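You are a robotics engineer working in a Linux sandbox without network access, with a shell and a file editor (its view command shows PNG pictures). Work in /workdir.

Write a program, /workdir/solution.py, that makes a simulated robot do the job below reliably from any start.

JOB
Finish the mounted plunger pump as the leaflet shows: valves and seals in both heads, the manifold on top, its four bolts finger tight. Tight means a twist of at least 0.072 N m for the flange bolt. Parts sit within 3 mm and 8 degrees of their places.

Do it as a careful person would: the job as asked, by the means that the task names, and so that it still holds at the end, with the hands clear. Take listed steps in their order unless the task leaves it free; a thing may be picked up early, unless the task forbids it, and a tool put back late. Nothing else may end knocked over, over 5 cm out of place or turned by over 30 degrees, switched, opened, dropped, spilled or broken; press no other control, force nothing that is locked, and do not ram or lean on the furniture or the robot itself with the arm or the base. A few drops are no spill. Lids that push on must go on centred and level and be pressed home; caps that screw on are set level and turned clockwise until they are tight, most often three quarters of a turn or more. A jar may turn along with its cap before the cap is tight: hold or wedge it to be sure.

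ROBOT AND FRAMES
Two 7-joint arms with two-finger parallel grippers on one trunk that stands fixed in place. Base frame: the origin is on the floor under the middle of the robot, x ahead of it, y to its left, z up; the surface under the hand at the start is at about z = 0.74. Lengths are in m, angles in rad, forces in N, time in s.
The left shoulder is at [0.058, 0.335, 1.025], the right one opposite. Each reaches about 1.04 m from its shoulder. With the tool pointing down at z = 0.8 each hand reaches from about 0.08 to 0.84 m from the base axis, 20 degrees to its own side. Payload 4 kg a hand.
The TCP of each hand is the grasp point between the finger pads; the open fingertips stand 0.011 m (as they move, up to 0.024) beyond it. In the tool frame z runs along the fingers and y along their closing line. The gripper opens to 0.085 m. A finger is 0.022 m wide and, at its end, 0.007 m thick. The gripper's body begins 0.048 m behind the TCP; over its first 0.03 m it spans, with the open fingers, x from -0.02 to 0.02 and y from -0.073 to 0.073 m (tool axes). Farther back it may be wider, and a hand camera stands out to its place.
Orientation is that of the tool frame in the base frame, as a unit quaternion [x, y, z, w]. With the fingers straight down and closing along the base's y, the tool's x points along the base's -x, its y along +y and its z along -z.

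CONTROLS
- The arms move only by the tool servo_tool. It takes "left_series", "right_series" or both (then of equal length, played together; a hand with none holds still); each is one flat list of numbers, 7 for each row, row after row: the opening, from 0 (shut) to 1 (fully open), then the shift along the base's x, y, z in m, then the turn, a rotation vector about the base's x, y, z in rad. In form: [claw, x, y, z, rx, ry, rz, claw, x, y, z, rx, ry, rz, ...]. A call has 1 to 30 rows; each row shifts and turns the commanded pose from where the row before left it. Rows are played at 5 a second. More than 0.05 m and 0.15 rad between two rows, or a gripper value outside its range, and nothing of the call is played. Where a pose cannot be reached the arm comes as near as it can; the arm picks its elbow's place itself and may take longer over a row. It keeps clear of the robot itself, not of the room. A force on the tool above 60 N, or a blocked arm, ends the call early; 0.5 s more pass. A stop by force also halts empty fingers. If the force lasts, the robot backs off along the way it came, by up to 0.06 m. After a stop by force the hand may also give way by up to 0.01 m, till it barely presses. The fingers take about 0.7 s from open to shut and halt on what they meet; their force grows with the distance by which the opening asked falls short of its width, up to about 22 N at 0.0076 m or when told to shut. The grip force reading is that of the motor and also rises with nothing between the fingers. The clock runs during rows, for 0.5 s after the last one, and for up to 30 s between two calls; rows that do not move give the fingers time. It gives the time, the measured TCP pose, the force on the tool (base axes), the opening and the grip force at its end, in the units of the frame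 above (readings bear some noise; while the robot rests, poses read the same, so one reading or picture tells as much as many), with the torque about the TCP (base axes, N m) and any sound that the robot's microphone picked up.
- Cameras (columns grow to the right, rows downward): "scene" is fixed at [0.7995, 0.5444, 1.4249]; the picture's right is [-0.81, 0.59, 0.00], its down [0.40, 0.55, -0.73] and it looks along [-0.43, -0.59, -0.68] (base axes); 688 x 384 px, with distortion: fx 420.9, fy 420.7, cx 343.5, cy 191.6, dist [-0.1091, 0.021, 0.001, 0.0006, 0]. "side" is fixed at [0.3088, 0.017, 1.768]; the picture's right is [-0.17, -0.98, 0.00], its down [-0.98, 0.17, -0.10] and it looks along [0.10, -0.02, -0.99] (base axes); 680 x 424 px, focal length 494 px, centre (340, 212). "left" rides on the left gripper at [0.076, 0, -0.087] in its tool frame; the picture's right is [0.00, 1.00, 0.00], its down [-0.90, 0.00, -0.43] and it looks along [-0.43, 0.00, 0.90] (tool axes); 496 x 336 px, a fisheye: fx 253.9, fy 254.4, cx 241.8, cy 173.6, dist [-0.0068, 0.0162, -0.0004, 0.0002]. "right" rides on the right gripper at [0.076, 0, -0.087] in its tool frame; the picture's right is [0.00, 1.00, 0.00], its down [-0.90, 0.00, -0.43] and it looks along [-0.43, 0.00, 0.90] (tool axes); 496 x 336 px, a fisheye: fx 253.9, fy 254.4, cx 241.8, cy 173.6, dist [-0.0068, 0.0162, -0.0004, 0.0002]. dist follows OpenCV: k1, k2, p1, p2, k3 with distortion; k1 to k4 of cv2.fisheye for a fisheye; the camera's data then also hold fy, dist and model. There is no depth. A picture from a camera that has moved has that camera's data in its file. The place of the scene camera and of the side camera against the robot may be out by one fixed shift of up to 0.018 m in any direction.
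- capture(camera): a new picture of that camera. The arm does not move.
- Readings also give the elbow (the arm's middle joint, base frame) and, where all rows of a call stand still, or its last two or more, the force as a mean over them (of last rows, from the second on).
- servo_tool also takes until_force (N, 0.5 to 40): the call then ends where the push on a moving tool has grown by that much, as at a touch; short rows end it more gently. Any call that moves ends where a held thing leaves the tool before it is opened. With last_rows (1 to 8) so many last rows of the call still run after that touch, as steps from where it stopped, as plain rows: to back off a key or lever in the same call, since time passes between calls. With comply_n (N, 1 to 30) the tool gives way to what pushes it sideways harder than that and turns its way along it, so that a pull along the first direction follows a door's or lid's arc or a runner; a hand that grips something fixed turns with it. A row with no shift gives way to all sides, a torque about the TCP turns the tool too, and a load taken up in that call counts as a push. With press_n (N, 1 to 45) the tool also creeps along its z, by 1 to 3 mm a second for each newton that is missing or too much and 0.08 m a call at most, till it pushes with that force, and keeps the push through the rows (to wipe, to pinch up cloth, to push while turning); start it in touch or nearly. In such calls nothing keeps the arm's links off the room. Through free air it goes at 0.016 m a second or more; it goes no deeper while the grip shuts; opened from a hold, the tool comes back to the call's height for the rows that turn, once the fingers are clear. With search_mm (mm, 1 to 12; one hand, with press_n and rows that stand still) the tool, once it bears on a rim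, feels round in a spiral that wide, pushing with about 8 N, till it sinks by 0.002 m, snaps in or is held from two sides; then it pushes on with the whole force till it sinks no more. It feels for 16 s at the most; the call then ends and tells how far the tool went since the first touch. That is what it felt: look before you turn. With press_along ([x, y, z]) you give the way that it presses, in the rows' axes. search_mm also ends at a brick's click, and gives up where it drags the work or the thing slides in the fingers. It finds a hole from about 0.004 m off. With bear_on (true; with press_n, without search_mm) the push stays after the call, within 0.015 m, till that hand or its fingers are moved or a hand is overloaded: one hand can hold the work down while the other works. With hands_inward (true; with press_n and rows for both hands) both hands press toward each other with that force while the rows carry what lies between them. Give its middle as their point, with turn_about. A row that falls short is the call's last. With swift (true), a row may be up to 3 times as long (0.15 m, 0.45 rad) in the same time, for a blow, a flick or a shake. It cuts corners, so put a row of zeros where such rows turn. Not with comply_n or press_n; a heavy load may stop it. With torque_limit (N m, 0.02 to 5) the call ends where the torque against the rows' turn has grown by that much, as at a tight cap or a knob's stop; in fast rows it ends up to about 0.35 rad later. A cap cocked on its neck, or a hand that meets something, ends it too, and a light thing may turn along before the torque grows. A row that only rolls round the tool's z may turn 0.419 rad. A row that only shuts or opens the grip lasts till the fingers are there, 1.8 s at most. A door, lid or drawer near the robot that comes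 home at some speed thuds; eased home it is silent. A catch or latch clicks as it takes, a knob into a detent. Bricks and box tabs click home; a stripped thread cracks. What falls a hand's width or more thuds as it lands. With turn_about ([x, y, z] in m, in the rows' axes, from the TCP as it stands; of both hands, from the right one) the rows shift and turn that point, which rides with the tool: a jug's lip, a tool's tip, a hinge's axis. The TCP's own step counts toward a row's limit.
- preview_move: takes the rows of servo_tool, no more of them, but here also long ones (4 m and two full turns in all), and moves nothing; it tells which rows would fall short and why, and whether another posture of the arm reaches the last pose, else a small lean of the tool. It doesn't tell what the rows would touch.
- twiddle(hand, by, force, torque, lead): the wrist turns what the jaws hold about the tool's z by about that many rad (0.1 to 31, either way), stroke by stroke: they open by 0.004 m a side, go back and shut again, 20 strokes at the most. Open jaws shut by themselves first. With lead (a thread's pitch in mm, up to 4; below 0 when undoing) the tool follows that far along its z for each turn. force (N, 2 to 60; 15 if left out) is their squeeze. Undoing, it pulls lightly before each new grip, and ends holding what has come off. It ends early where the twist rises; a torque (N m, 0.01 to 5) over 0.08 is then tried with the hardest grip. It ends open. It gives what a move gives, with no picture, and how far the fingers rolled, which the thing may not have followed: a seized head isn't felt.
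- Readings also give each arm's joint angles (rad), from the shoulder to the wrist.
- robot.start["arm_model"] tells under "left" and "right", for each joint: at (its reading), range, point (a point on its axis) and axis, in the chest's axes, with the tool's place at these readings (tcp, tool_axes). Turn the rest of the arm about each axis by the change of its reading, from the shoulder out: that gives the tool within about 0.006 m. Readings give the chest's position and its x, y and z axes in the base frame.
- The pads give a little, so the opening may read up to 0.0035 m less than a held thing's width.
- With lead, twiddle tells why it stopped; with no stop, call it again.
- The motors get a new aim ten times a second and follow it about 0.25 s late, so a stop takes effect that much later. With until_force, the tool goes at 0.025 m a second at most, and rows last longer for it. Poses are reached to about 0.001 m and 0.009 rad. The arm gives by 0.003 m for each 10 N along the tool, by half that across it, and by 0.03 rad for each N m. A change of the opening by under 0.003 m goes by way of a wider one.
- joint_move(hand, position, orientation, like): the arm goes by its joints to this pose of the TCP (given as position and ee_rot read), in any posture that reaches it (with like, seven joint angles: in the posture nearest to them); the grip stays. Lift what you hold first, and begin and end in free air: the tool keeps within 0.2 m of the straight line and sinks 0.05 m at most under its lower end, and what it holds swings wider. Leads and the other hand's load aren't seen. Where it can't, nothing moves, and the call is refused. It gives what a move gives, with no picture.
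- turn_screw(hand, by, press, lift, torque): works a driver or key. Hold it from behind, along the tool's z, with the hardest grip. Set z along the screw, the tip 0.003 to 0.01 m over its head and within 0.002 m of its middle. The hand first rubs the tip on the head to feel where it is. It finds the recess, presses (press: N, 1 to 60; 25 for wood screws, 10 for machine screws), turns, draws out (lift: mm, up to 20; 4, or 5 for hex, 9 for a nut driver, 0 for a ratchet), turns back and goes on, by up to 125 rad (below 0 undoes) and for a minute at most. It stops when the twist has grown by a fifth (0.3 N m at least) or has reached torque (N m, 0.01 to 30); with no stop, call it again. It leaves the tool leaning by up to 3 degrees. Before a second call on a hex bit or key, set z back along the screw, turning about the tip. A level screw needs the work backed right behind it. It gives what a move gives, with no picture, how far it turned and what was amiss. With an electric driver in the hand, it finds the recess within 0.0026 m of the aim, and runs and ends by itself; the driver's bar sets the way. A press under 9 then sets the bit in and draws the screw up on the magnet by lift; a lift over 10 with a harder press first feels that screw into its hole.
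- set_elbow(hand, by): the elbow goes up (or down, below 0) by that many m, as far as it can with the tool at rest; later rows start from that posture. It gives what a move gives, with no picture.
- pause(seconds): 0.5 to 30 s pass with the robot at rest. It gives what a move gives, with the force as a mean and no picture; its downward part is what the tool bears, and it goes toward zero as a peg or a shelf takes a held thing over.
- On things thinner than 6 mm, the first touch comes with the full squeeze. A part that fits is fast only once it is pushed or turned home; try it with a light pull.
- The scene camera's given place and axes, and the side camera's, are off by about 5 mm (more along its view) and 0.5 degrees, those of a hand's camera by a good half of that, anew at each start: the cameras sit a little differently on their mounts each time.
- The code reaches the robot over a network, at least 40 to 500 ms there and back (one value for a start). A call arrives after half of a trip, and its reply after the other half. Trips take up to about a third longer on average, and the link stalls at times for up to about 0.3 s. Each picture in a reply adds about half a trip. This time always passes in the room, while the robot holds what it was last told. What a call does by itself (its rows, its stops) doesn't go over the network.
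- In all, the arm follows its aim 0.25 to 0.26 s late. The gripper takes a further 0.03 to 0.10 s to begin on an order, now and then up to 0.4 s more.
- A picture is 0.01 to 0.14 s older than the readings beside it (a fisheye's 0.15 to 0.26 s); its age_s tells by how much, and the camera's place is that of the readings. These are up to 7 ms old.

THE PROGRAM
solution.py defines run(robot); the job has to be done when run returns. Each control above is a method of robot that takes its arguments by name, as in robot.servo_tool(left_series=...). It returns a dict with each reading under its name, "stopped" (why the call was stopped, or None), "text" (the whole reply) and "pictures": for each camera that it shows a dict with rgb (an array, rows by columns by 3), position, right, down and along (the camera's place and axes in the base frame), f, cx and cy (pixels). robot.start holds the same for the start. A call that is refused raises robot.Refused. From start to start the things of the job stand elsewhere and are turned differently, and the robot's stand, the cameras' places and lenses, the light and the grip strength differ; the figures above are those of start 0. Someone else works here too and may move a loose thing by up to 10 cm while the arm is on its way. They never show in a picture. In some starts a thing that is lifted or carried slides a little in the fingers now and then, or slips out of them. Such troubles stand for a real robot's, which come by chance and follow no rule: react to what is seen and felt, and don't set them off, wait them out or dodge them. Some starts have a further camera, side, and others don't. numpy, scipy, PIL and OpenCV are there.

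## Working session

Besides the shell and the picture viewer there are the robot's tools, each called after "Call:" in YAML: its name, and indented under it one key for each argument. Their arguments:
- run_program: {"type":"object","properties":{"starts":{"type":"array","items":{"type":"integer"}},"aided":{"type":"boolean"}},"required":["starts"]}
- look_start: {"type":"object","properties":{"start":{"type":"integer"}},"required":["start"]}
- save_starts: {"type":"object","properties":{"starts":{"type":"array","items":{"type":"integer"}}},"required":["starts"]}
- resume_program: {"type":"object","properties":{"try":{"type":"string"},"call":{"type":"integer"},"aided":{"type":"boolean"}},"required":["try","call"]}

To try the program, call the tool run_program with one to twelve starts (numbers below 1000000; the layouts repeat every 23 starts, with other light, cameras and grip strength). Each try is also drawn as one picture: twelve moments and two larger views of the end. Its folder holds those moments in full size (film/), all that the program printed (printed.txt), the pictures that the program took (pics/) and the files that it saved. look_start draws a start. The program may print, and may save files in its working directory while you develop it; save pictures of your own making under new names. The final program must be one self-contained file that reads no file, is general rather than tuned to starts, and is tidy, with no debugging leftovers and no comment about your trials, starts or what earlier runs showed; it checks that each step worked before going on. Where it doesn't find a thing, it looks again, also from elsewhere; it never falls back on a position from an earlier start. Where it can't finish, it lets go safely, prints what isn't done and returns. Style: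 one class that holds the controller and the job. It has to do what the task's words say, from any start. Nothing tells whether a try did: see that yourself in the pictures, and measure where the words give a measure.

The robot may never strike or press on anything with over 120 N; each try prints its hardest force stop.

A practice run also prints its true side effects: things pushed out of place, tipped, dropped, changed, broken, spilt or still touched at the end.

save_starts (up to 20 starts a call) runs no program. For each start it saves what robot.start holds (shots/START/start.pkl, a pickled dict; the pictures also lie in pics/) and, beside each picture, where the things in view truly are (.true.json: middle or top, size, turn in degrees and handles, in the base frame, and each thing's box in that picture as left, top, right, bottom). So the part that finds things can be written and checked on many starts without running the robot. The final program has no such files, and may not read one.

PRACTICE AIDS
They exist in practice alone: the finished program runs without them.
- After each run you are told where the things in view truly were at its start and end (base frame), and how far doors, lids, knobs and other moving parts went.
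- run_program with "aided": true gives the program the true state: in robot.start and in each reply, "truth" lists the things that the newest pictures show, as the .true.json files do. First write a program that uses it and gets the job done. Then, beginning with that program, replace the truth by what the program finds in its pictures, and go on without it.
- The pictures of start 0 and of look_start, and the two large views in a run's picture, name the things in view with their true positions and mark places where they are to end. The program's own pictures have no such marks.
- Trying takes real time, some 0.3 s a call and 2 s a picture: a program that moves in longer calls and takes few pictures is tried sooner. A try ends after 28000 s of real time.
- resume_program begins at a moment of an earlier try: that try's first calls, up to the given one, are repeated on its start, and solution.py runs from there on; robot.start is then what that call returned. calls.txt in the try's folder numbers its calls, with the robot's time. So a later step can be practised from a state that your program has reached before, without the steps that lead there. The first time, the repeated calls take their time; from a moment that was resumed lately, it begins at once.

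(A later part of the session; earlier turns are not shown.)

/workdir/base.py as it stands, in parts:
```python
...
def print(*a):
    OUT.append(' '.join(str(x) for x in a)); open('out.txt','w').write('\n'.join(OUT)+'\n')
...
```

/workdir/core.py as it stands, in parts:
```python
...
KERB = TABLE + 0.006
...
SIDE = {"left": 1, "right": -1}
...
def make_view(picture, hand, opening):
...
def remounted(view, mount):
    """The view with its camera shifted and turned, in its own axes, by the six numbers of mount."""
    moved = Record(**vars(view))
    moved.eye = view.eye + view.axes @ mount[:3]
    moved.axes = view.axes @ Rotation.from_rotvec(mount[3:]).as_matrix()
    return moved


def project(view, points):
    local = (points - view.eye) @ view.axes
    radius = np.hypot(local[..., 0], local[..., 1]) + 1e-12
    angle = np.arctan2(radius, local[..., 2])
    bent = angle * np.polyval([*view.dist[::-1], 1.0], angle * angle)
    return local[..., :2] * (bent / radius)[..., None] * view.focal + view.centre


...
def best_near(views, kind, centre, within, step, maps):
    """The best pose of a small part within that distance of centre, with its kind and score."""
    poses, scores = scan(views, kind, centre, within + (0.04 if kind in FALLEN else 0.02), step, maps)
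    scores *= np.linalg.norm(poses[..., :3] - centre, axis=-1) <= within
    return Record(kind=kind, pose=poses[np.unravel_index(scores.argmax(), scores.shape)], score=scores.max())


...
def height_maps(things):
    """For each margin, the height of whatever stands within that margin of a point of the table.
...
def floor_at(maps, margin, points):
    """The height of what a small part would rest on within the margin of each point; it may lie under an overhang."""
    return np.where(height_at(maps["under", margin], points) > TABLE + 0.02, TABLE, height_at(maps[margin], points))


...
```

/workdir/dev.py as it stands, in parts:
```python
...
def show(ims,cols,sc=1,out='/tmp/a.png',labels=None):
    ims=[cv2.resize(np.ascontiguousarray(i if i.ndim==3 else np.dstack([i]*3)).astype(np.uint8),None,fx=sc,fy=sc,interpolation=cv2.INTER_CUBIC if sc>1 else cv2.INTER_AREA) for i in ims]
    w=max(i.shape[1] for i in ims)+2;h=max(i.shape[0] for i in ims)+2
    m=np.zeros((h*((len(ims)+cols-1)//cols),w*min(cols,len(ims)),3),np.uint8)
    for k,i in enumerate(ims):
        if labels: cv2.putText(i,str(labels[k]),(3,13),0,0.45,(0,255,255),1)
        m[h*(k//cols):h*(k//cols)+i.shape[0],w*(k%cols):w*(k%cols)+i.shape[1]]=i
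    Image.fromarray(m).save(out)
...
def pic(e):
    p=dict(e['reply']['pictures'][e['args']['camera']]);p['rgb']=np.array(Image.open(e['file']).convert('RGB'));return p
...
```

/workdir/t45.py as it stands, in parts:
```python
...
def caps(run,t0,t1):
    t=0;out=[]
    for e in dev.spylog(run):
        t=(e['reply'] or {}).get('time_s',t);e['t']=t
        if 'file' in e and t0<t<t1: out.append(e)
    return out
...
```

View /workdir/runs/030_start525/film.png

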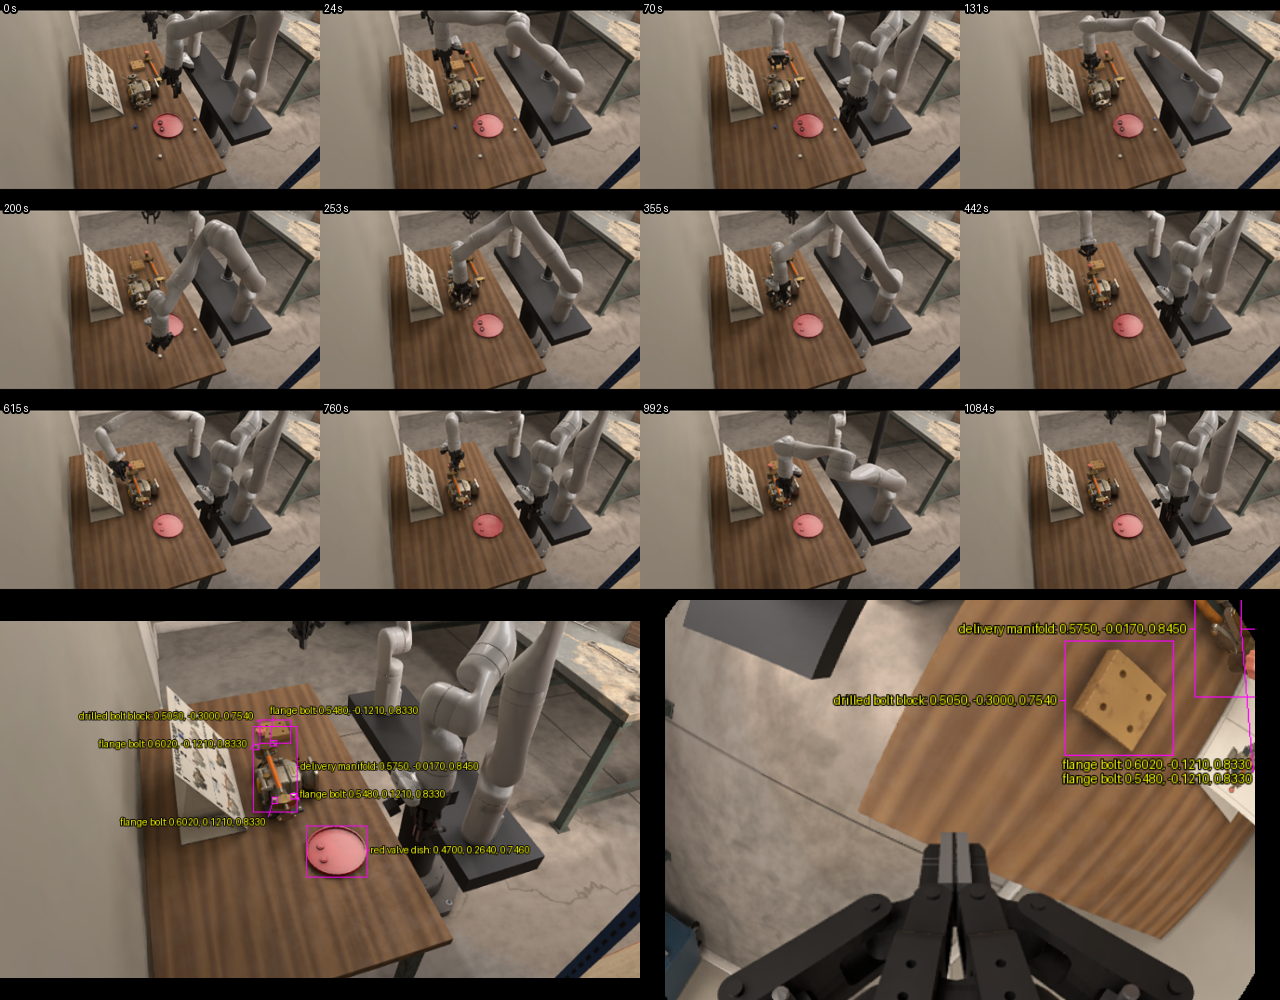

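```bash
cd /workdir && awk '{t=$0; sub(/^\[ */,"",t); t=t+0; if(t>200 && t<620) print}' runs/030_start507/out.txt | cut -c1-260
```

```text
[  206.0] #at pick [ 0.8 -0.3 -0.5  8.7 -4. ] 0.0167
[  213.6] #insert [-0.4  0.6 -0.6  0.8 -0.8]
[  226.5] #touch -0.3
[  234.3] #located white (array([ 0.563, -0.063,  0.759, -0.   ]), array([ 0.2,  0.7, -1. ]), 'white')
[  234.3] #room inf 9.8 ['manifold'] True
[  269.6] #located manifold (array([ 0.489 ,  0.0159,  0.7639, -0.009 ]), array([ 1.9,  0.9, -0.1]), 'manifold')
[  269.6] #plan manifold 5.62 [ 0.489 -0.03   0.75  -1.58  -0.384] right t-0.384 t-1.571 o0.046 d0.014 w0.015 s0.000 o0.029 c2.400
[  284.2] #at pick [ 0.1  0.1 -1.4  3.9 -0.3] 0.0151
[  315.5] #located white (array([ 0.5632, -0.063 ,  0.7593, -0.    ]), array([ 0.2, -0. ,  0.3]), 'white')
[  315.5] #plan white 8.47 [ 0.561 -0.064  0.751  3.403 -0.96 ] left t-0.960 t0.000 o0.003 d0.008 w0.017 s0.000 o0.021 c5.550
[  336.2] #at pick [-4.2 -1.3 -0.9 -0.7  6.1] 0.0205
[  339.6] Trouble: the white delivery valve is not between the fingers.
[  374.3] # block [ 0.6057 -0.3     0.768   0.    ] 0.83
[  374.3] # dish [0.5502 0.318  0.753  0.    ] 0.69
[  374.3] #manifold [ 0.6072  0.195   0.764  -1.0647] 0.48
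[  374.3] #parts white [ 0.562 -0.064] 0.87 seal [0.593 0.307] 0.68 seal [0.581 0.352] 0.64 bolt [ 0.612 -0.181] 0.68 bolt [ 0.554 -0.187] 0.67 bolt [ 0.57  -0.102] 0.67 bolt [ 0.416 -0.059] 0.62
[  374.3] #parts white [ 0.562 -0.064] 0.87 seal [0.593 0.307] 0.68 seal [0.581 0.352] 0.64 bolt [ 0.612 -0.181] 0.68 bolt [ 0.554 -0.187] 0.67 bolt [ 0.57  -0.102] 0.67 bolt [ 0.416 -0.059] 0.62
[  400.3] #located white (array([ 0.563 , -0.063 ,  0.7594, -0.    ]), array([ 1.4,  0.6, -0.6]), 'white')
[  400.3] #room inf 10.3 [] True
[  440.9] #located white (array([ 0.5633, -0.0628,  0.759 , -0.    ]), array([ 0.3,  0.2, -0.4]), 'white')
[  440.9] #plan white 9.19 [ 0.561 -0.064  0.751  3.665 -1.047] left t-1.047 t0.000 o0.003 d0.008 w0.017 s0.000 o0.021 c5.986
[  464.1] #at pick [-1.1  0.3  0.1  0.2 -4. ] 0.0166
[  466.7] #slid [-0.03464102 -0.02        0.        ] [ 5.28900173e-01 -8.21849087e-02  7.59009538e-01 -4.94039022e-05]
[  473.8] #located white (array([ 0.528 , -0.0814,  0.7593, -0.    ]), array([-0.9,  0.8,  0.3]), 'white')
[  473.8] #plan white 0.38 [ 0.528 -0.081  0.75   3.665  0.   ] left t0.000 t1.571 o0.000 d0.009 w0.017 s0.000 o0.031 c0.000
[  483.3] #at pick [-0.3  0.  -0.6  2.3 -3.9] 0.017
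[  490.0] #insert [-0.1  0.2  0.4 -0.7  1.4]
[  495.8] #touch -0.2
[  509.4] #located seal (array([0.5928, 0.3082, 0.7511, 0.    ]), array([ 0.1,  1.1, -4.9]), 'seal')
[  509.4] #room inf inf [] False
[  509.4] Trouble: the port seal cannot be reached.
[  547.5] # block [ 0.6057 -0.3     0.768   0.    ] 0.83
[  547.5] # dish [0.5502 0.318  0.753  0.    ] 0.68
[  547.5] #manifold [ 0.6072  0.195   0.764  -1.0647] 0.47
[  547.5] #parts seal [0.592 0.307] 0.67 seal [0.581 0.352] 0.63 bolt [ 0.554 -0.187] 0.70 bolt [ 0.612 -0.181] 0.68 bolt [ 0.416 -0.06 ] 0.66 bolt [ 0.57  -0.102] 0.63
[  547.5] #parts seal [0.592 0.307] 0.67 seal [0.581 0.352] 0.63 bolt [ 0.554 -0.187] 0.70 bolt [ 0.612 -0.181] 0.68 bolt [ 0.416 -0.06 ] 0.66 bolt [ 0.57  -0.102] 0.63
[  574.3] #located seal (array([0.5808, 0.3528, 0.7557, 0.    ]), array([-0. ,  1.2, -0.3]), 'seal')
[  574.3] #plan seal 2.84 [ 0.581  0.353  0.75   1.047 -0.262] left t-0.262 t1.571 o0.000 d0.005 w0.025 s0.000 o0.039 c1.309
[  585.2] #at pick [ 0.1 -0.  -0.6  5.4 -4.2] 0.0241
[  592.3] #insert [ 0.7 -0.8  3.7  3.8  1. ]
[  604.2] #search [ -1.4   1.1  -0.8 -11.9 -13.6] : it sank and bears again, or is held from two sides; the comm
[  617.7] #touch 0.1
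```

```bash
cd /workdir && for r in 523 524; do grep -B5 -A6 "Trouble" runs/030_start$r/out.txt | cut -c1-240; done
```

```text
[  150.6] #touch -0.0
[  153.0] #blue 1.0
[  159.2] #located blue (array([ 0.685 ,  0.2515,  0.76  , -0.    ]), array([ 1.1,  1. , -1. ]), 'blue')
[  159.2] #plan blue 0.11 [0.685 0.251 0.75  0.349 0.   ] left t0.000 t1.571 o0.000 d0.010 w0.015 s0.000 o0.029 c0.000
[  168.4] #at pick [0.4 1.6 1.  0.7 2.3] 0.0001
[  169.5] Trouble: the blue suction valve is not between the fingers.
[  198.1] # block [ 0.5537 -0.2007  0.768   0.    ] 0.86
[  198.1] # dish [0.5582 0.3783 0.753  0.    ] 0.69
[  198.1] #manifold [0.4757 0.0783 0.764  0.5061] 0.43
[  198.1] #parts blue [0.677 0.306] 0.81 white [0.384 0.397] 0.90 white [0.522 0.438] 0.88 seal [0.601 0.363] 0.73 seal [0.594 0.408] 0.70 bolt [0.68  0.012] 0.75 bolt [ 0.57  -0.116] 0.71 bolt [ 0.577 -0.32 ] 0.69 bolt [ 0.463 -0.106] 0.66
[  198.1] #parts blue [0.677 0.306] 0.81 white [0.384 0.397] 0.90 white [0.522 0.438] 0.88 seal [0.601 0.363] 0.73 seal [0.594 0.408] 0.70 bolt [0.68  0.012] 0.75 bolt [ 0.57  -0.116] 0.71 bolt [ 0.577 -0.32 ] 0.69 bolt [ 0.463 -0.106] 0.66
[  221.3] #located blue (array([ 0.6777,  0.3069,  0.7598, -0.    ]), array([ 1.1,  1.2, -1.2]), 'blue')
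[  209.1] #search [-0.8  0.9  0.3  5.3  3.1] ): it sank and bears again, or is held from two sides; the com
[  214.8] #touch -0.2
[  225.6] #located white (array([ 0.7588,  0.2984,  0.7588, -0.    ]), array([ 3. ,  0.9, -1.2]), 'white')
[  225.6] #plan white 0.8 [ 0.759  0.298  0.749  2.007 -0.14 ] left t-0.140 t1.571 o0.000 d0.009 w0.017 s0.000 o0.031 c0.698
[  235.5] #at pick [ 0.3 -0.8  0.3  5.2 -2.5] 0.0
[  236.8] Trouble: the white delivery valve is not between the fingers.
[  266.8] # block [ 0.5548 -0.3505  0.768   0.    ] 0.84
[  266.8] # dish [0.4903 0.254  0.753  0.    ] 0.73
[  266.8] #manifold [ 0.4063 -0.1015  0.764   0.0524] 0.58
[  266.8] #parts white [0.793 0.365] 0.74 seal [0.518 0.221] 0.74 seal [0.534 0.264] 0.74 bolt [ 0.489 -0.478] 0.73 bolt [ 0.529 -0.175] 0.71 bolt [ 0.619 -0.226] 0.69 bolt [ 0.657 -0.251] 0.66
[  266.8] #parts white [0.793 0.365] 0.74 seal [0.518 0.221] 0.74 seal [0.534 0.264] 0.74 bolt [ 0.489 -0.478] 0.73 bolt [ 0.529 -0.175] 0.71 bolt [ 0.619 -0.226] 0.69 bolt [ 0.657 -0.251] 0.66
[  296.0] #located white (array([0.7962, 0.3667, 0.7587, 0.    ]), array([ 3.2,  2.1, -1.3]), 'white')
```

```bash
cd /workdir && cat parts.py; grep -n "located seal" runs/030_*/out.txt | cut -c1-150
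```

```text
# ---------------------------------------------------------------- the small parts

PART_OUTLINES = {"blue": arc(0.0072, 40), "white": arc(0.0082, 40), "bolt": polygon(6, 0.0065),
                 "seal": np.vstack([arc(0.0124, 40), arc(0.0083, 20)])}
PART_OUTLINES.update({kind: np.vstack([PART_OUTLINES[upright(kind)], arc(0.0028, 20)]) for kind in INVERTED})


def likeness(kind, tone):
    """How much each tone looks like the top of a part of that kind, from 0 to 1."""
    red, green, blue = np.moveaxis(tone, -1, 0)
    if kind == "blue":
        return ramp(blue - red, 0.8, 1.2)
    if kind == "brass":
        return ramp(green - blue, 0.1, 0.35) * ramp(red - green, 0.2, 0.08)
    if kind == "seal":
        return ramp(-red, 0.1, 0.4) * ramp(blue - red, 1.1, 0.8)
    grey = ramp(blue - red, 0.05, 0.25) * ramp(blue - red, 1.1, 0.8) * ramp(red - green, 0.1, -0.05)
    return grey * ramp(green, 0.1, 0.45) if kind == "white" else grey


def evidence(views, colours, plane, maps):
    """The edges on a plane, and how much its points look like each of the colours, as means over the views."""
    edges, likes, weights = 0.0, 0.0, 0.3
    for view in views:
        field, weight = edge_field(view, plane)
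        weight = weight * in_sight(view, plane, maps)
        tone = tones(view, plane_pixels(view, plane))
        edges, weights = edges + weight * field, weights + weight
        likes = likes + weight * np.array([likeness(colour, tone) for colour in colours])
    return edges / weights, likes / weights


def mean_over(values, shape):
    """The mean of the values under a shape laid at each point."""
    return cv2.filter2D(values, -1, shape / shape.sum())


def part_scores(views, kind, plane, maps):
    """For each point of a plane, how well edges and colours fit the top of a standing part of that kind there."""
    step = plane[1, 0, 0] - plane[0, 0, 0]
    edges, (like,) = evidence(views, ["brass" if kind in INVERTED else kind], plane, maps)
    radius = SIZES[kind].radius
    distance = np.linalg.norm(grid((0, 0, 0), 0.02, step), axis=-1)
    inside = (distance < radius - 0.001) & (distance > (0.009 if kind == "seal" else 0))
    around = (distance > radius + 0.003) & (distance < radius + 0.007)
    contrast = mean_over(like, inside) - 0.7 * mean_over(like, around)
    outline = arc(0.007, 40) if kind == "bolt" else PART_OUTLINES[kind]
    return np.sqrt(np.maximum(match(edges, outline, step), 0) * np.maximum(contrast, 0))


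def fallen_scores(views, kind, plane, maps, yaws):
    """For each point of a plane, how well edges and colours fit a part on its side there, and at which yaw best."""
    step = plane[1, 0, 0] - plane[0, 0, 0]
    colours, lengths, radii = zip(*FALLEN[kind].pieces)
    edges, likes = evidence(views, colours, plane, maps)
    ends = np.cumsum([-NECK, *lengths])
    outline = np.vstack([[(x, side * radius, 0, 1) for side in (1, -1) for x in np.arange(start + 0.001, end, 0.001)]
                         + [(x, y, 1, 0) for y in np.arange(0.001 - radius, radius, 0.001)]
                         for x, start, end, radius in zip(ends[::2], ends, ends[1:], radii)])
    best_scores, best_yaws = np.zeros((2, *plane.shape[:2]))
    for yaw in yaws:
        x, y, _ = np.moveaxis(turned(grid((0, 0, 0), ends[-1] + 0.008, step), -yaw), -1, 0)
        gaps = [np.max([start - x, x - end, np.abs(y) - radius], 0)
                for start, end, radius in zip(ends, ends[1:], radii)]
        around = (np.minimum(*gaps) > 0.002) & (np.minimum(*gaps) < 0.006)
        terms = [match(edges, spun(outline, yaw), step)]
        for like, gap, beyond in zip(likes, gaps, (x < ends[0], x > ends[2])):
            beside = np.max([mean_over(like, around & side & (gap < 0.006)) for side in (y > 0, y < 0, beyond)], 0)
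            terms.append(mean_over(like, gap < -0.001) - beside)
        scores = np.cbrt(np.maximum(terms, 0).prod(0))
        best_yaws[scores > best_scores] = yaw
        best_scores = np.maximum(best_scores, scores)
    return best_scores, best_yaws


def in_sight(view, plane, maps):
    """Which points of a plane nothing hides from the view."""
    free = ~hidden(maps, 0, view.eye, plane[::4, ::4])
    return np.repeat(np.repeat(free, 4, 0), 4, 1)[:plane.shape[0], :plane.shape[1]]


def postures(kind, floor):
    """How a small part rests over a floor, first as laid out, then after a fall: what it counts as, and its top."""
    if kind == "seal":
        flat = [(kind, floor + PARTS[kind].height)]
        return [(kind, TABLE + PARTS[kind].rest), *flat] if floor > TABLE + 0.0005 else flat
    if kind == "bolt":
        return [(kind, floor + PARTS[kind].rest),
                *(("fallen bolt", under + FALLEN["fallen bolt"].rest) for under in (floor, BLOCK_TOP))]
    return [(posture, floor + SIZES[posture].rest) for posture in (kind, *TIPPED) if upright(posture) == kind]


def scan(views, kind, centre, half, step, maps):
    """Poses of a small part on a grid about centre, each with its best yaw, and their scores."""
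    plane = grid(centre, half, step)
    if kind not in FALLEN:
        return np.dstack([plane, 0 * plane[..., 0]]), part_scores(views, kind, plane, maps)
    yaws = np.radians(np.arange(0, 360, 15 if step > 0.001 else 5))
    scores, yaws = fallen_scores(views, kind, plane - (0, 0, FALLEN[kind].height / 2), maps, yaws)
    return np.dstack([plane, yaws]), scores * (centre[2] < BLOCK_TOP or is_block(height_at(maps[0], plane)))


def find_parts(views, kind, top, centre, half, maps):
    """All that looks like a small part with its top at that height: on the table, in the dish or in the block."""
    poses, scores = scan(views, kind, (*centre, top), half, 0.0012, maps)
    floors = floor_at(maps, 7 if kind == "fallen bolt" else 0, poses)
    scores *= (floors < KERB) | ((upright(kind) == "bolt") & is_block(floors))
    scores *= 1.3 if kind in ("fallen blue", "fallen white") else 1
    window = np.ones((61, 61) if kind == "fallen bolt" else (9, 9))
    tops = (scores > (0.35 if upright(kind) in VALVES else 0.45)) & (scores == cv2.dilate(scores, window))
    return [Record(kind=kind, pose=pose, score=score) for pose, score in zip(poses[tops], scores[tops])]


def choose_parts(seen, wanted):
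    """Of the parts seen, the best ones that lie apart, up to the number wanted of each kind."""
    apart = []
    for part in sorted(seen, key=lambda part: -part.score):
        if all(np.linalg.norm((part.pose - other.pose)[:2]) > 0.014 for other in apart):
            apart.append(part)
    return [part for kind in PARTS for part in [part for part in apart if upright(part.kind) == kind][:wanted[kind]]]


def best_near(views, kind, centre, within, step, maps):
    """The best pose of a small part within that distance of centre, with its kind and score."""
    poses, scores = scan(views, kind, centre, within + (0.04 if kind in FALLEN else 0.02), step, maps)
    scores *= np.linalg.norm(poses[..., :3] - centre, axis=-1) <= within
    return Record(kind=kind, pose=poses[np.unravel_index(scores.argmax(), scores.shape)], score=scores.max())


def locate_part(views, part, maps):
    """A small part near where it is thought to be, or None: with its posture and exact pose, or else as askew."""
    floor = min(floor_at(maps, 0, part.pose), KERB)
    best = max((best_near(views, kind, np.r_[part.pose[:2], top], 0.032 if kind == "fallen bolt" else 0.013,
                          0.001 if kind in FALLEN else 0.0006, maps)
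                for kind, top in postures(upright(part.kind), floor)), key=lambda trial: trial.score)
    if best.score < 0.4:
        return None
    if best.kind in FALLEN:
        return best
    outline = PART_OUTLINES[best.kind]
    if best.kind == "bolt":
        best.pose[3] = find_outline(views, outline, best.pose, 0.012, np.radians(np.arange(0, 60, 5)), 0.0004)[0][3]

    def scene(pose):
        return [(view, *placed(outline, pose)) for view in views]

    rise = 0.001 if best.kind != "seal" else 0.003 if best.pose[2] > KERB else 0.0001
    pose, found = fit_edges(scene, best.pose, [0.002, 0.002, rise, 0.1], (3, 3, 2, 1.5))
    if best.kind == "seal":
        pose[2] = max(pose[2], floor + PARTS["seal"].height)
    if sum(share.mean() > 0.4 for share in found) > 1:
        return Record(kind=best.kind, pose=pose)
    askew = f"askew {upright(part.kind)}"
    return Record(kind=askew, pose=np.r_[best.pose[:2], floor + ASKEW[askew].rest, 0])


def is_still_there(view, thing, maps):
    """Whether the view shows a thing that stands on the table where it was, as far as it can show it."""
    def shows(points):
        return is_clear(view, project(view, points)[None]).all() and not hidden(maps, 7, view.eye, points.mean(0))

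    def is_flange_at(end):
        pose, score = find_outline([view], MANIFOLD_OUTLINE, end, 0.045, thing.pose[3:], 0.001)
        return score > 0.2 and np.linalg.norm(pose[:3] - end) < 0.004

    if thing.pose[2] > LOOSE_TOP:
        return True
    if thing.kind == "manifold":
        ends = [end for end in flange_middles(thing.pose)
                if shows(placed(MANIFOLD_OUTLINE, np.r_[end, thing.pose[3]])[0])]
        return not ends or any(map(is_flange_at, ends))
    return (thing.kind not in PARTS or not shows(thing.pose[None, :3])
            or best_near([view], thing.kind, thing.pose[:3], 0.003, 0.0008, maps).score > 0.25)


def share_like(view, kind, top):
    """How much of the middle of a part's top, if it stood there, has the colour of that kind."""
    return likeness(kind, tones(view, project(view, grid(top, 0.003, 0.0005)))).mean()


def locate_block(views, guess):
    """The bolt block with its exact pose near guess, or None."""
    def scene(pose):
        return [(view, *placed(BLOCK_OUTLINE, pose)) for view in views]

    pose, found = fit_edges(scene, guess, [0.003, 0.003, 1e-4, 0.05], (5, 3, 2, 1.5))
    return Record(kind="block", pose=pose) if max(share.mean() for share in found) > 0.5 else None


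# ---------------------------------------------------------------- the pump's and the manifold's ends

def right_way_round(views, pose, mark, radius):
    """The pose, turned half round if need be so that a round mark lies at that place of its frame."""
    def score(trial):
        plane = grid(trial[:3] + turned(mark, trial[3]), 0.024, 0.001)
        return match(mean_edge_field(views, plane), arc(radius, 60), 0.001)[20:29, 20:29].max()

    return max((pose, pose + (0, 0, 0, np.pi)), key=score)


def locate_manifold(views, guess, rise, slope=0.0):
    """The manifold, at that slope, with its exact pose near guess, whose height may be off by rise; or None."""
    outline = both_ends(MANIFOLD_OUTLINE)

    def scene(pose):
        points, normals = placed(outline, pose)
        points[:, 2] += slope * outline[:, 1]
        return [(view, points, normals) for view in views]

    pose, found = fit_edges(scene, guess, [0.004, 0.004, rise, 0.03], (6, 4, 3, 2, 1.5))
    shares = np.reshape(found, (len(views), 2, -1)).mean(2)
    return Record(kind="manifold", pose=pose) if shares.max(0).min() > 0.45 else None
runs/030_start506/out.txt:32:[  229.4] #located seal (array([ 0.4704,  0.2913,  0.7505, -0.    ]), array([-1.2,  0.7, -5.5]), 'seal')
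runs/030_start506/out.txt:38:[  264.9] #located seal (array([0.4746, 0.3372, 0.7555, 0.    ]), array([-0.6,  0.9, -0.5]), 'seal')
runs/030_start507/out.txt:51:[  509.4] #located seal (array([0.5928, 0.3082, 0.7511, 0.    ]), array([ 0.1,  1.1, -4.9]), 'seal')
runs/030_start507/out.txt:59:[  574.3] #located seal (array([0.5808, 0.3528, 0.7557, 0.    ]), array([-0. ,  1.2, -0.3]), 'seal')
runs/030_start507/out.txt:66:[  635.2] #located seal (array([ 0.5926,  0.308 ,  0.7504, -0.    ]), array([ 1.1,  0.8, -5.6]), 'seal')
runs/030_start508/out.txt:32:[  258.6] #located seal (array([0.6725, 0.2458, 0.7558, 0.002 ]), array([ 0.8,  1.3, -0.2]), 'seal')
runs/030_start508/out.txt:39:[  315.9] #located seal (array([ 0.6809,  0.2914,  0.7555, -0.0153]), array([ 0.9,  1.3, -0.5]), 'seal')
runs/030_start509/out.txt:31:[  248.8] #located seal (array([0.486 , 0.6314, 0.7565, 0.0016]), array([-0.4,  2. ,  0.5]), 'seal')
runs/030_start509/out.txt:38:[  293.4] #located seal (array([ 0.4836,  0.6769,  0.7502, -0.    ]), array([-0.3,  2. , -5.8]), 'seal')
runs/030_start510/out.txt:31:[  280.9] #located seal (array([ 0.4617,  0.1781,  0.7561, -0.004 ]), array([-0.4,  0.3,  0.1]), 'seal')
runs/030_start510/out.txt:38:[  346.6] #located seal (array([ 0.4734,  0.2228,  0.7551, -0.    ]), array([-0.6,  0.6, -0.9]), 'seal')
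runs/030_start517/out.txt:42:[  333.2] #located seal (array([0.4845, 0.1672, 0.755 , 0.    ]), array([-0.2,  1.5, -1. ]), 'seal')
runs/030_start517/out.txt:49:[  377.5] #located seal (array([ 4.844e-01,  2.131e-01,  7.556e-01, -1.000e-04]), array([-0.2,  0.6, -0.4]), 'seal')
runs/030_start520/out.txt:41:[  341.2] #located seal (array([ 0.5137,  0.3413,  0.7557, -0.    ]), array([-0.2,  0.6, -0.3]), 'seal')
runs/030_start520/out.txt:48:[  398.8] #located seal (array([5.247e-01, 3.861e-01, 7.570e-01, 4.000e-04]), array([-0.1,  1.1,  1. ]), 'seal')
runs/030_start523/out.txt:42:[  314.1] #located seal (array([ 5.944e-01,  4.094e-01,  7.555e-01, -1.000e-04]), array([ 0.6,  1.7, -0.5]), 'seal')
runs/030_start523/out.txt:48:[  349.1] #located seal (array([ 0.6014,  0.364 ,  0.7505, -0.    ]), array([ 0.3,  0.7, -5.5]), 'seal')
runs/030_start524/out.txt:43:[  342.6] #located seal (array([ 0.5184,  0.2209,  0.7501, -0.    ]), array([ 0.2,  0.3, -5.9]), 'seal')
runs/030_start524/out.txt:49:[  389.1] #located seal (array([ 0.5344,  0.2642,  0.7505, -0.    ]), array([ 0.6,  0.4, -5.5]), 'seal')
runs/030_start525/out.txt:33:[  270.3] #located seal (array([5.066e-01, 2.367e-01, 7.572e-01, 1.000e-04]), array([-0.9,  0.3,  1.2]), 'seal')
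runs/030_start525/out.txt:40:[  323.8] #located seal (array([5.115e-01, 2.828e-01, 7.567e-01, 2.000e-04]), array([0.4, 0.9, 0.7]), 'seal')
```

```bash
cd /workdir && cat lv.py; sed -n 1,45p t45.py; python3 lv.py 030_start507 496 510 a
```

```text
import sys,dev,numpy as np
from scipy.spatial.transform import Rotation
np.set_printoptions(precision=1,suppress=True,linewidth=250)
def tip(r,h):
    A=Rotation.from_quat(r[h+'_ee_rot']).as_matrix();return np.array(r[h+'_position'])+.024*A[:,2],np.degrees([np.arctan2(-A[0,1],A[1,1]),np.arctan2(-A[2,0],-A[2,2])])
def view(run,t0,t1,name=None):
    L=dev.spylog(run);t=0;last=None
    for e in L:
        r=e['reply'] or {};t=r.get('time_s',t);a=e['args']
        h=a.get('camera') or a.get('hand') or ('left' if 'left_series' in a else 'right')
        if 'time_s' in r: last=r
        if not t0<=t<=t1: continue
        p,o=tip(last,h);s=f"{e['n']} {t:.1f} {e.get('who','')[:26]} {h[0]}"
        if e['name']!='capture':
            s+=f" n{len(a.get(h+'_series',[]))//7} {p*1000} {o} w{r[h+'_grip_width']*1000:.1f} g{r[h+'_grasp_force']:.0f} F{np.array(r[h+'_wrist_force'])} T{np.array(r[h+'_wrist_torque'])*100} {(r['stopped'] or '')[8:62]}"
            s+=''.join(' |'+l for l in r['text'].split('\n') if 'sound' in l or 'heard' in l)
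        T=[x for x in r.get('truth') or [] if (name in x['name'] if name else x['size'][0]<.03)]
        if T:
            x=min(T,key=lambda x:np.linalg.norm(np.array(x['centre'])-p));s+=f" || {x['name'][:5]} {(np.array(x['centre'])*1000).round().astype(int)} y{x['yaw']:.0f} t{x['tilt']}"
        print(s)
if __name__=='__main__': view(sys.argv[1],float(sys.argv[2]),float(sys.argv[3]),*sys.argv[4:])
import dev,cv2,numpy as np,core
from core import *
def caps(run,t0,t1):
    t=0;out=[]
    for e in dev.spylog(run):
        t=(e['reply'] or {}).get('time_s',t);e['t']=t
        if 'file' in e and t0<t<t1: out.append(e)
    return out
if __name__=='__main__':
  ims=[]
  for e in caps('025_start422',160,375):
    p=dev.pic(e);v=make_view(p,e['args']['camera'],.03);P=np.array([.582,.145,.755]);u=project(v,P);d=v.eye-P
    if 20<u[0]<476 and 20<u[1]<316 and np.linalg.norm(d)<.42:
        im=cv2.getRectSubPix(np.ascontiguousarray(p['rgb'][...,::-1]),(60,60),tuple(map(float,u)));im=cv2.resize(im,None,fx=2,fy=2,interpolation=cv2.INTER_CUBIC)
        cv2.putText(im,f"{e['t']:.0f} el{np.degrees(np.arcsin(d[2]/np.linalg.norm(d))):.0f}",(2,12),0,.45,(0,255,0));ims.append(im)
  while len(ims)%8: ims.append(0*ims[0])
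  cv2.imwrite('/tmp/a.png',np.vstack([np.hstack(ims[i:i+8]) for i in range(0,len(ims),8)]))
188 507.4 move<glide<travel<look<loc l n13 [518.6 349.1 825.1] [150.3  -0.1] w0.2 g32 F[-0.3  0.3 -0.1] T[ 1.  2. -3.] 
189 507.4 capture<look<locate<prepar l
190 509.4 move<glide<travel<look<loc l n5 [604.9 361.6 806.1] [149.7  -0.1] w0.2 g32 F[-0.4  0.1  0. ] T[-1. -1.  3.] 
191 509.4 capture<look<locate<prepar l
```

```bash
cd /workdir && sed -n 1,75p vis.py; cat dev.py; grep -n "def floor_at" -A12 geo.py; grep -E "#plan seal|#at pick|#insert|#touch|#search|located seal" runs/030_start524/out.txt | sed -n '/located seal/,+12p' | cut -c1-140 | head -16
```

```text
from functools import lru_cache, partial
from itertools import product
from types import SimpleNamespace as Record

import cv2
import numpy as np
from scipy.ndimage import map_coordinates
from scipy.optimize import least_squares
from scipy.spatial.transform import Rotation

TABLE = 0.740
FLANGE = TABLE + 0.081
HEAD_OFFSET = 0.121
HOLE_OFFSET = 0.0271
HOSE_END = (-0.096, -0.083)
KNOB = -0.176
KERB = TABLE + 0.006
LOOSE_TOP = TABLE + 0.05
BLOCK_TOP = TABLE + 0.028
BLOCK_HOLES = [(x, y) for x in (0.024, -0.024) for y in (0.024, -0.024)]

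# Sizes of the things to fit. width: between the jaws; depth: of the fingertips below the top; rest: height of the top
# over the table; seat and rim: heights of the top, and of the rim that it enters, over the head flanges;
# step: between the yaws at which it can be gripped.
PARTS = {
    "blue": Record(radius=0.0074, height=0.020, width=0.0148, depth=0.010, rest=0.020, seat=-0.008, rim=0.0, step=5),
    "white": Record(radius=0.0084, height=0.019, width=0.0168, depth=0.0095, rest=0.019, seat=0.011, rim=0.0, step=5),
    "seal": Record(radius=0.0124, height=0.005, width=0.025, depth=0.0055, rest=0.016, seat=0.005, rim=0.011, step=5),
    "bolt": Record(radius=0.0072, height=0.042, width=0.0133, depth=0.011, rest=0.042, seat=0.041, rim=0.024, step=5),
}
MANIFOLD = Record(height=0.024, width=0.015, depth=0.014, rest=0.024, seat=0.024, rim=0.011, step=360, balance=-0.038)
SHANK = 0.008
# Parts that lie on their side. Their pose is over a point NECK from their top end, with x toward their foot.
# pieces: colour, length and radius of each; rise: the angle that stands them up.
FALLEN = {
    "fallen blue": Record(width=0.0148, height=0.0148, rest=0.0148, step=360, rise=np.pi / 2,
                          pieces=[("blue", 0.012, 0.0074), ("brass", 0.008, 0.0074)]),
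    "fallen white": Record(width=0.0168, height=0.0168, rest=0.0168, step=360, rise=np.pi / 2,
                           pieces=[("white", 0.012, 0.0084), ("brass", 0.007, 0.0084)]),
    "fallen bolt": Record(width=0.014, height=0.013, rest=0.013, step=360, rise=np.radians(85),
                          pieces=[("bolt", 0.010, 0.0072), ("bolt", 0.032, SHANK / 2)]),
}
NECK = 0.010
VALVES = ("blue", "white")
INVERTED = {f"inverted {kind}": PARTS[kind] for kind in VALVES}
# Parts that lean at some unknown angle; the jaws may meet them at anything from their width up to SPAN.
SPAN = 0.025
ASKEW = {f"askew {kind}": Record(radius=SPAN / 2, height=height, width=width, depth=0.011, rest=height, step=5)
         for kind, height, width in zip(PARTS, (0.016, 0.016, 0.016, 0.042), (0.014, 0.016, 0.005, SHANK))}
SIZES = {**PARTS, **FALLEN, **INVERTED, **ASKEW, "manifold": MANIFOLD}
# What a quarter turn toward upright makes of a part.
TIPPED = {**{f"inverted {kind}": f"fallen {kind}" for kind in VALVES},
          **{f"fallen {kind}": kind for kind in (*VALVES, "bolt")}}
PITCH = 0.00125
THREAD = 0.008
TWIST = 0.15

SIDE = {"left": 1, "right": -1}
SHOULDER = {hand: np.array([0.06, 0.33 * side, 1.025]) for hand, side in SIDE.items()}
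TIP = 0.024
CAMERA = np.array([0.076, 0.0, -0.087 - TIP])
STROKE = 0.085
FINGER = 0.022


def upright(kind):
    return kind.split()[-1]


def turned(points, yaw):
    """Points (or directions) turned about the vertical; only x and y change."""
    points = np.array(points, float)
    c, s = np.cos(yaw), np.sin(yaw)
    points[..., :2] = points[..., :2] @ np.array([[c, s], [-s, c]])
    return points
import json,glob,numpy as np,cv2,os
from PIL import Image
from scipy.spatial.transform import Rotation as Rot
class V:
    def __init__(s,d,rgb=None):
        s.rgb=d['rgb'] if rgb is None else rgb
        s.p=np.array(d['position'],float)
        R=np.array([d['right'],d['down'],d['along']],float).T
        u,_,vt=np.linalg.svd(R); s.R=u@vt
        s.f=np.array([d['f'],d.get('fy',d['f'])]); s.c=np.array([d['cx'],d['cy']])
        s.k=np.array(d.get('dist',[0]*5),float); s.model=d.get('model','pin')
    def proj(s,P):
        q=(np.asarray(P,float)-s.p)@s.R
        if s.model=='fisheye':
            r=np.hypot(q[...,0],q[...,1])+1e-12; t=np.arctan2(r,q[...,2]); t2=t*t;k=s.k
            td=t*(1+t2*(k[0]+t2*(k[1]+t2*(k[2]+t2*k[3]))))
            return q[...,:2]*(td/r)[...,None]*s.f+s.c
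        x=q[...,0]/q[...,2];y=q[...,1]/q[...,2];r2=x*x+y*y;k=s.k
        g=1+r2*(k[0]+r2*(k[1]+r2*k[4]))
        return np.stack([x*g+2*k[2]*x*y+k[3]*(r2+2*x*x),y*g+k[2]*(r2+2*y*y)+2*k[3]*x*y],-1)*s.f+s.c
    def ray(s,uv):
        m=(np.asarray(uv,float)-s.c)/s.f
        td=np.linalg.norm(m,axis=-1)+1e-12;t=td.copy();k=s.k
        for _ in range(8):
            t2=t*t;t=td/(1+t2*(k[0]+t2*(k[1]+t2*(k[2]+t2*k[3]))))
        q=np.concatenate([m*(np.sin(t)/td)[...,None],np.cos(t)[...,None]],-1)
        return q@s.R.T
    def hit(s,uv,z):
        d=s.ray(uv); return s.p+d*((z-s.p[2])/d[...,2])[...,None]
    def ortho(s,c,half,res,z=None,yaw=0,interp=cv2.INTER_CUBIC):
        # picture: rows along +x, columns along +y
        half=np.broadcast_to(half,2)
        a=np.arange(-half[0],half[0]+1e-9,res);b=np.arange(-half[1],half[1]+1e-9,res)
        A,B=np.meshgrid(a,b,indexing='ij');cs,sn=np.cos(yaw),np.sin(yaw)
        P=np.stack([c[0]+cs*A-sn*B,c[1]+sn*A+cs*B,np.full_like(A,c[2] if z is None else z)],-1)
        uv=s.proj(P).astype(np.float32)
        return cv2.remap(s.rgb,uv[...,0],uv[...,1],interp)
def load(f):
    f=f.replace('.png','').replace('.json','')
    v=V(json.load(open(f+'.json')),np.array(Image.open(f+'.png').convert('RGB')));v.name=f;return v
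def tri(vs,uvs):
    A=np.zeros((3,3));b=np.zeros(3)
    for v,uv in zip(vs,uvs):
        d=v.ray(uv);M=np.eye(3)-np.outer(d,d);A+=M;b+=M@v.p
    P=np.linalg.solve(A,b);return P,[np.round(v.proj(P)-uv,1) for v,uv in zip(vs,uvs)]
def show(ims,cols,sc=1,out='/tmp/a.png',labels=None):
    ims=[cv2.resize(np.ascontiguousarray(i if i.ndim==3 else np.dstack([i]*3)).astype(np.uint8),None,fx=sc,fy=sc,interpolation=cv2.INTER_CUBIC if sc>1 else cv2.INTER_AREA) for i in ims]
    w=max(i.shape[1] for i in ims)+2;h=max(i.shape[0] for i in ims)+2
    m=np.zeros((h*((len(ims)+cols-1)//cols),w*min(cols,len(ims)),3),np.uint8)
    for k,i in enumerate(ims):
        if labels: cv2.putText(i,str(labels[k]),(3,13),0,0.45,(0,255,255),1)
        m[h*(k//cols):h*(k//cols)+i.shape[0],w*(k%cols):w*(k%cols)+i.shape[1]]=i
    Image.fromarray(m).save(out)
import pickle
def loadlog(run):
    L=pickle.load(open(glob.glob(f'runs/{run}*/log.pkl')[0],'rb'));out=[]
    for e in L:
        v=V(e['pic']);v.name=e['name'];v.cam=e['cam'];v.st=e['st'];v.d=e['pic'];out.append(v)
    return out
def ll(run):
    out=[]
    for e in pickle.load(open(f'runs/{run}/log.pkl','rb')):
        v=V(e['pic']);v.name=e['name'];v.cam=e['cam'];v.st=e['st'];v.d=e['pic'];out.append(v)
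    return out
def spylog(run):
    d=glob.glob(f'/workdir/runs/{run}')[0];L=pickle.load(open(d+'/log.pkl','rb'))
    if os.path.isdir(d+'/pics') and not os.path.isdir(d+'/img'): os.rename(d+'/pics',d+'/img')
    files=sorted((f for f in glob.glob(d+'/img/*.png') if not os.path.basename(f).startswith('000')),key=lambda f:int(os.path.basename(f).split('_')[0]))
    caps=[e for e in L if e['name']=='capture' and e['reply']]
    for e,f in zip(caps,files):
        e['file']=f;assert e['args']['camera'] in f
    return L
def pic(e):
    p=dict(e['reply']['pictures'][e['args']['camera']]);p['rgb']=np.array(Image.open(e['file']).convert('RGB'));return p
def caps(run): return [e for e in spylog(run) if 'file' in e]
97:def floor_at(maps, margin, points):
98-    """The height of what a small part would rest on within the margin of each point; it may lie under an overhang."""
99-    return np.where(height_at(maps["under", margin], points) > TABLE + 0.02, TABLE, height_at(maps[margin], points))
100-
101-
102-def leeway(maps, points, margin):
103-    """How far all points stay above or beneath whatever stands within the margin; below 0 one of them does not."""
104-    height = points[..., 2]
105-    beneath = np.where(height > TABLE, height_at(maps["under", margin], points) - height, -1)
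106-    return np.maximum(beneath, height - height_at(maps[margin], points)).min()
107-
108-
109-@lru_cache
[  342.6] #located seal (array([ 0.5184,  0.2209,  0.7501, -0.    ]), array([ 0.2,  0.3, -5.9]), 'seal')
[  342.6] #plan seal 3.6 [ 0.518  0.221  0.746 -1.309 -0.14 ] right t-0.140 t1.571 o0.000 d0.004 w0.025 s0.000 o0.039 c1.148
[  359.3] #at pick [-0.2  0.7 -0.1 -0.2 -0.2] 0.0252
[  366.1] #insert [ 0.5 -0.1  1.8  2.2  0.4]
[  371.9] #touch -0.2
[  377.4] #touch 0.0
[  389.1] #located seal (array([ 0.5344,  0.2642,  0.7505, -0.    ]), array([ 0.6,  0.4, -5.5]), 'seal')
[  389.1] #plan seal 1.08 [0.534 0.264 0.745 3.316 0.   ] left t0.000 t1.571 o0.000 d0.005 w0.025 s0.000 o0.039 c0.000
[  397.9] #at pick [ 1.1 -1.3  0.1  1.7 -3.8] 0.0253
[  403.7] #insert [ 0.6 -0.6  1.2 -1.   0.3]
[  409.4] #touch 1.1
[  415.4] #touch -0.1
[  443.4] #at pick [-0.3 -0.9  0.7  4.6  1.5] 0.0128
```

```bash
cd /workdir && cat > t48.py <<'E'
import dev,cv2,re,glob,sys,numpy as np,core
from core import *
from t45 import caps
def mounts(run):
    for l in open(f'runs/{run}/out.txt'):
        if '#pump' in l and 'array' in l:
            a=re.findall(r'array\(\[([^]]*)\]',l);return {h:np.array(eval('['+x+']'))/1000 for h,x in zip(SIDE,a)}
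def cases(pref):
    for d in sorted(glob.glob(f'runs/{pref}_*')):
        run=d[5:];M=mounts(run);dish=None;C=None
        for l in open(d+'/out.txt'):
            if '# dish' in l: dish=np.array(l.split('[')[2].split(']')[0].split(),float)
            if '#located seal (' in l:
                t=float(l[1:8]);a=re.findall(r'array\(\[([^]]*)\]',l);p=np.array(eval('['+a[0]+']'));g=p-np.r_[np.array(eval('['+a[1]+']'))/1000,0]
                C=C or caps(run,0,1e9);es=[e for e in C if e['t']<=t+.05][-2:]
                vs=[remounted(make_view(dev.pic(e),e['args']['camera'],0.03),M[e['args']['camera']]) for e in es]
                yield run,t,p,g,dish,vs,es
if __name__=='__main__':
  ims=[]
  for run,t,p,g,dish,vs,es in cases('030'):
    maps=height_maps([Record(kind='dish',pose=dish)])
    fl=min(floor_at(maps,0,g),KERB)
    sc=[best_near(vs,'seal',np.r_[g[:2],z],0.013,0.0006,maps).score for z in (0.749,0.7505,0.752,0.754,0.756,0.758)]
    print(run,t,p[2],round(float(fl),4),np.round(sc,2))
    if p[2]<.753 and len(ims)<12:
        for e,v in zip(es,vs):
            u=project(v,p[:3]);im=cv2.getRectSubPix(np.ascontiguousarray(dev.pic(e)['rgb']),(70,70),tuple(map(float,u)));ims.append(im)
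  dev.show(ims,6,3)
E
python3 t48.py
```

```text
030_start506 229.4 0.7505 0.744 [0.84 0.86 0.87 0.86 0.83 0.8 ]
030_start506 264.9 0.7555 0.744 [0.86 0.88 0.9  0.9  0.9  0.88]
030_start507 509.4 0.7511 0.744 [0.84 0.86 0.87 0.86 0.84 0.81]
030_start507 574.3 0.7557 0.744 [0.84 0.87 0.89 0.9  0.9  0.88]
030_start507 635.2 0.7504 0.744 [0.86 0.87 0.87 0.86 0.83 0.8 ]
030_start508 258.6 0.7558 0.744 [0.84 0.86 0.87 0.87 0.86 0.82]
030_start508 315.9 0.7555 0.744 [0.86 0.88 0.88 0.89 0.88 0.86]
030_start509 248.8 0.7565 0.744 [0.84 0.86 0.87 0.87 0.86 0.83]
030_start509 293.4 0.7502 0.744 [0.85 0.86 0.86 0.85 0.82 0.8 ]
030_start510 280.9 0.7561 0.744 [0.86 0.87 0.88 0.88 0.86 0.83]
030_start510 346.6 0.7551 0.744 [0.87 0.89 0.9  0.9  0.89 0.85]
030_start517 333.2 0.755 0.744 [0.87 0.88 0.89 0.89 0.89 0.85]
030_start517 377.5 0.7556 0.744 [0.86 0.89 0.9  0.9  0.9  0.87]
030_start520 341.2 0.7557 0.744 [0.85 0.87 0.89 0.9  0.9  0.88]
030_start520 398.8 0.757 0.744 [0.85 0.87 0.88 0.89 0.88 0.87]
030_start523 314.1 0.7555 0.744 [0.86 0.89 0.89 0.9  0.89 0.87]
030_start523 349.1 0.7505 0.744 [0.85 0.86 0.86 0.85 0.82 0.79]
030_start524 342.6 0.7501 0.744 [0.88 0.89 0.88 0.88 0.86 0.83]
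030_start524 389.1 0.7505 0.744 [0.88 0.89 0.89 0.88 0.87 0.85]
030_start525 270.3 0.7572 0.744 [0.87 0.89 0.89 0.88 0.87 0.85]
030_start525 323.8 0.7567 0.744 [0.87 0.89 0.89 0.89 0.88 0.87]
```

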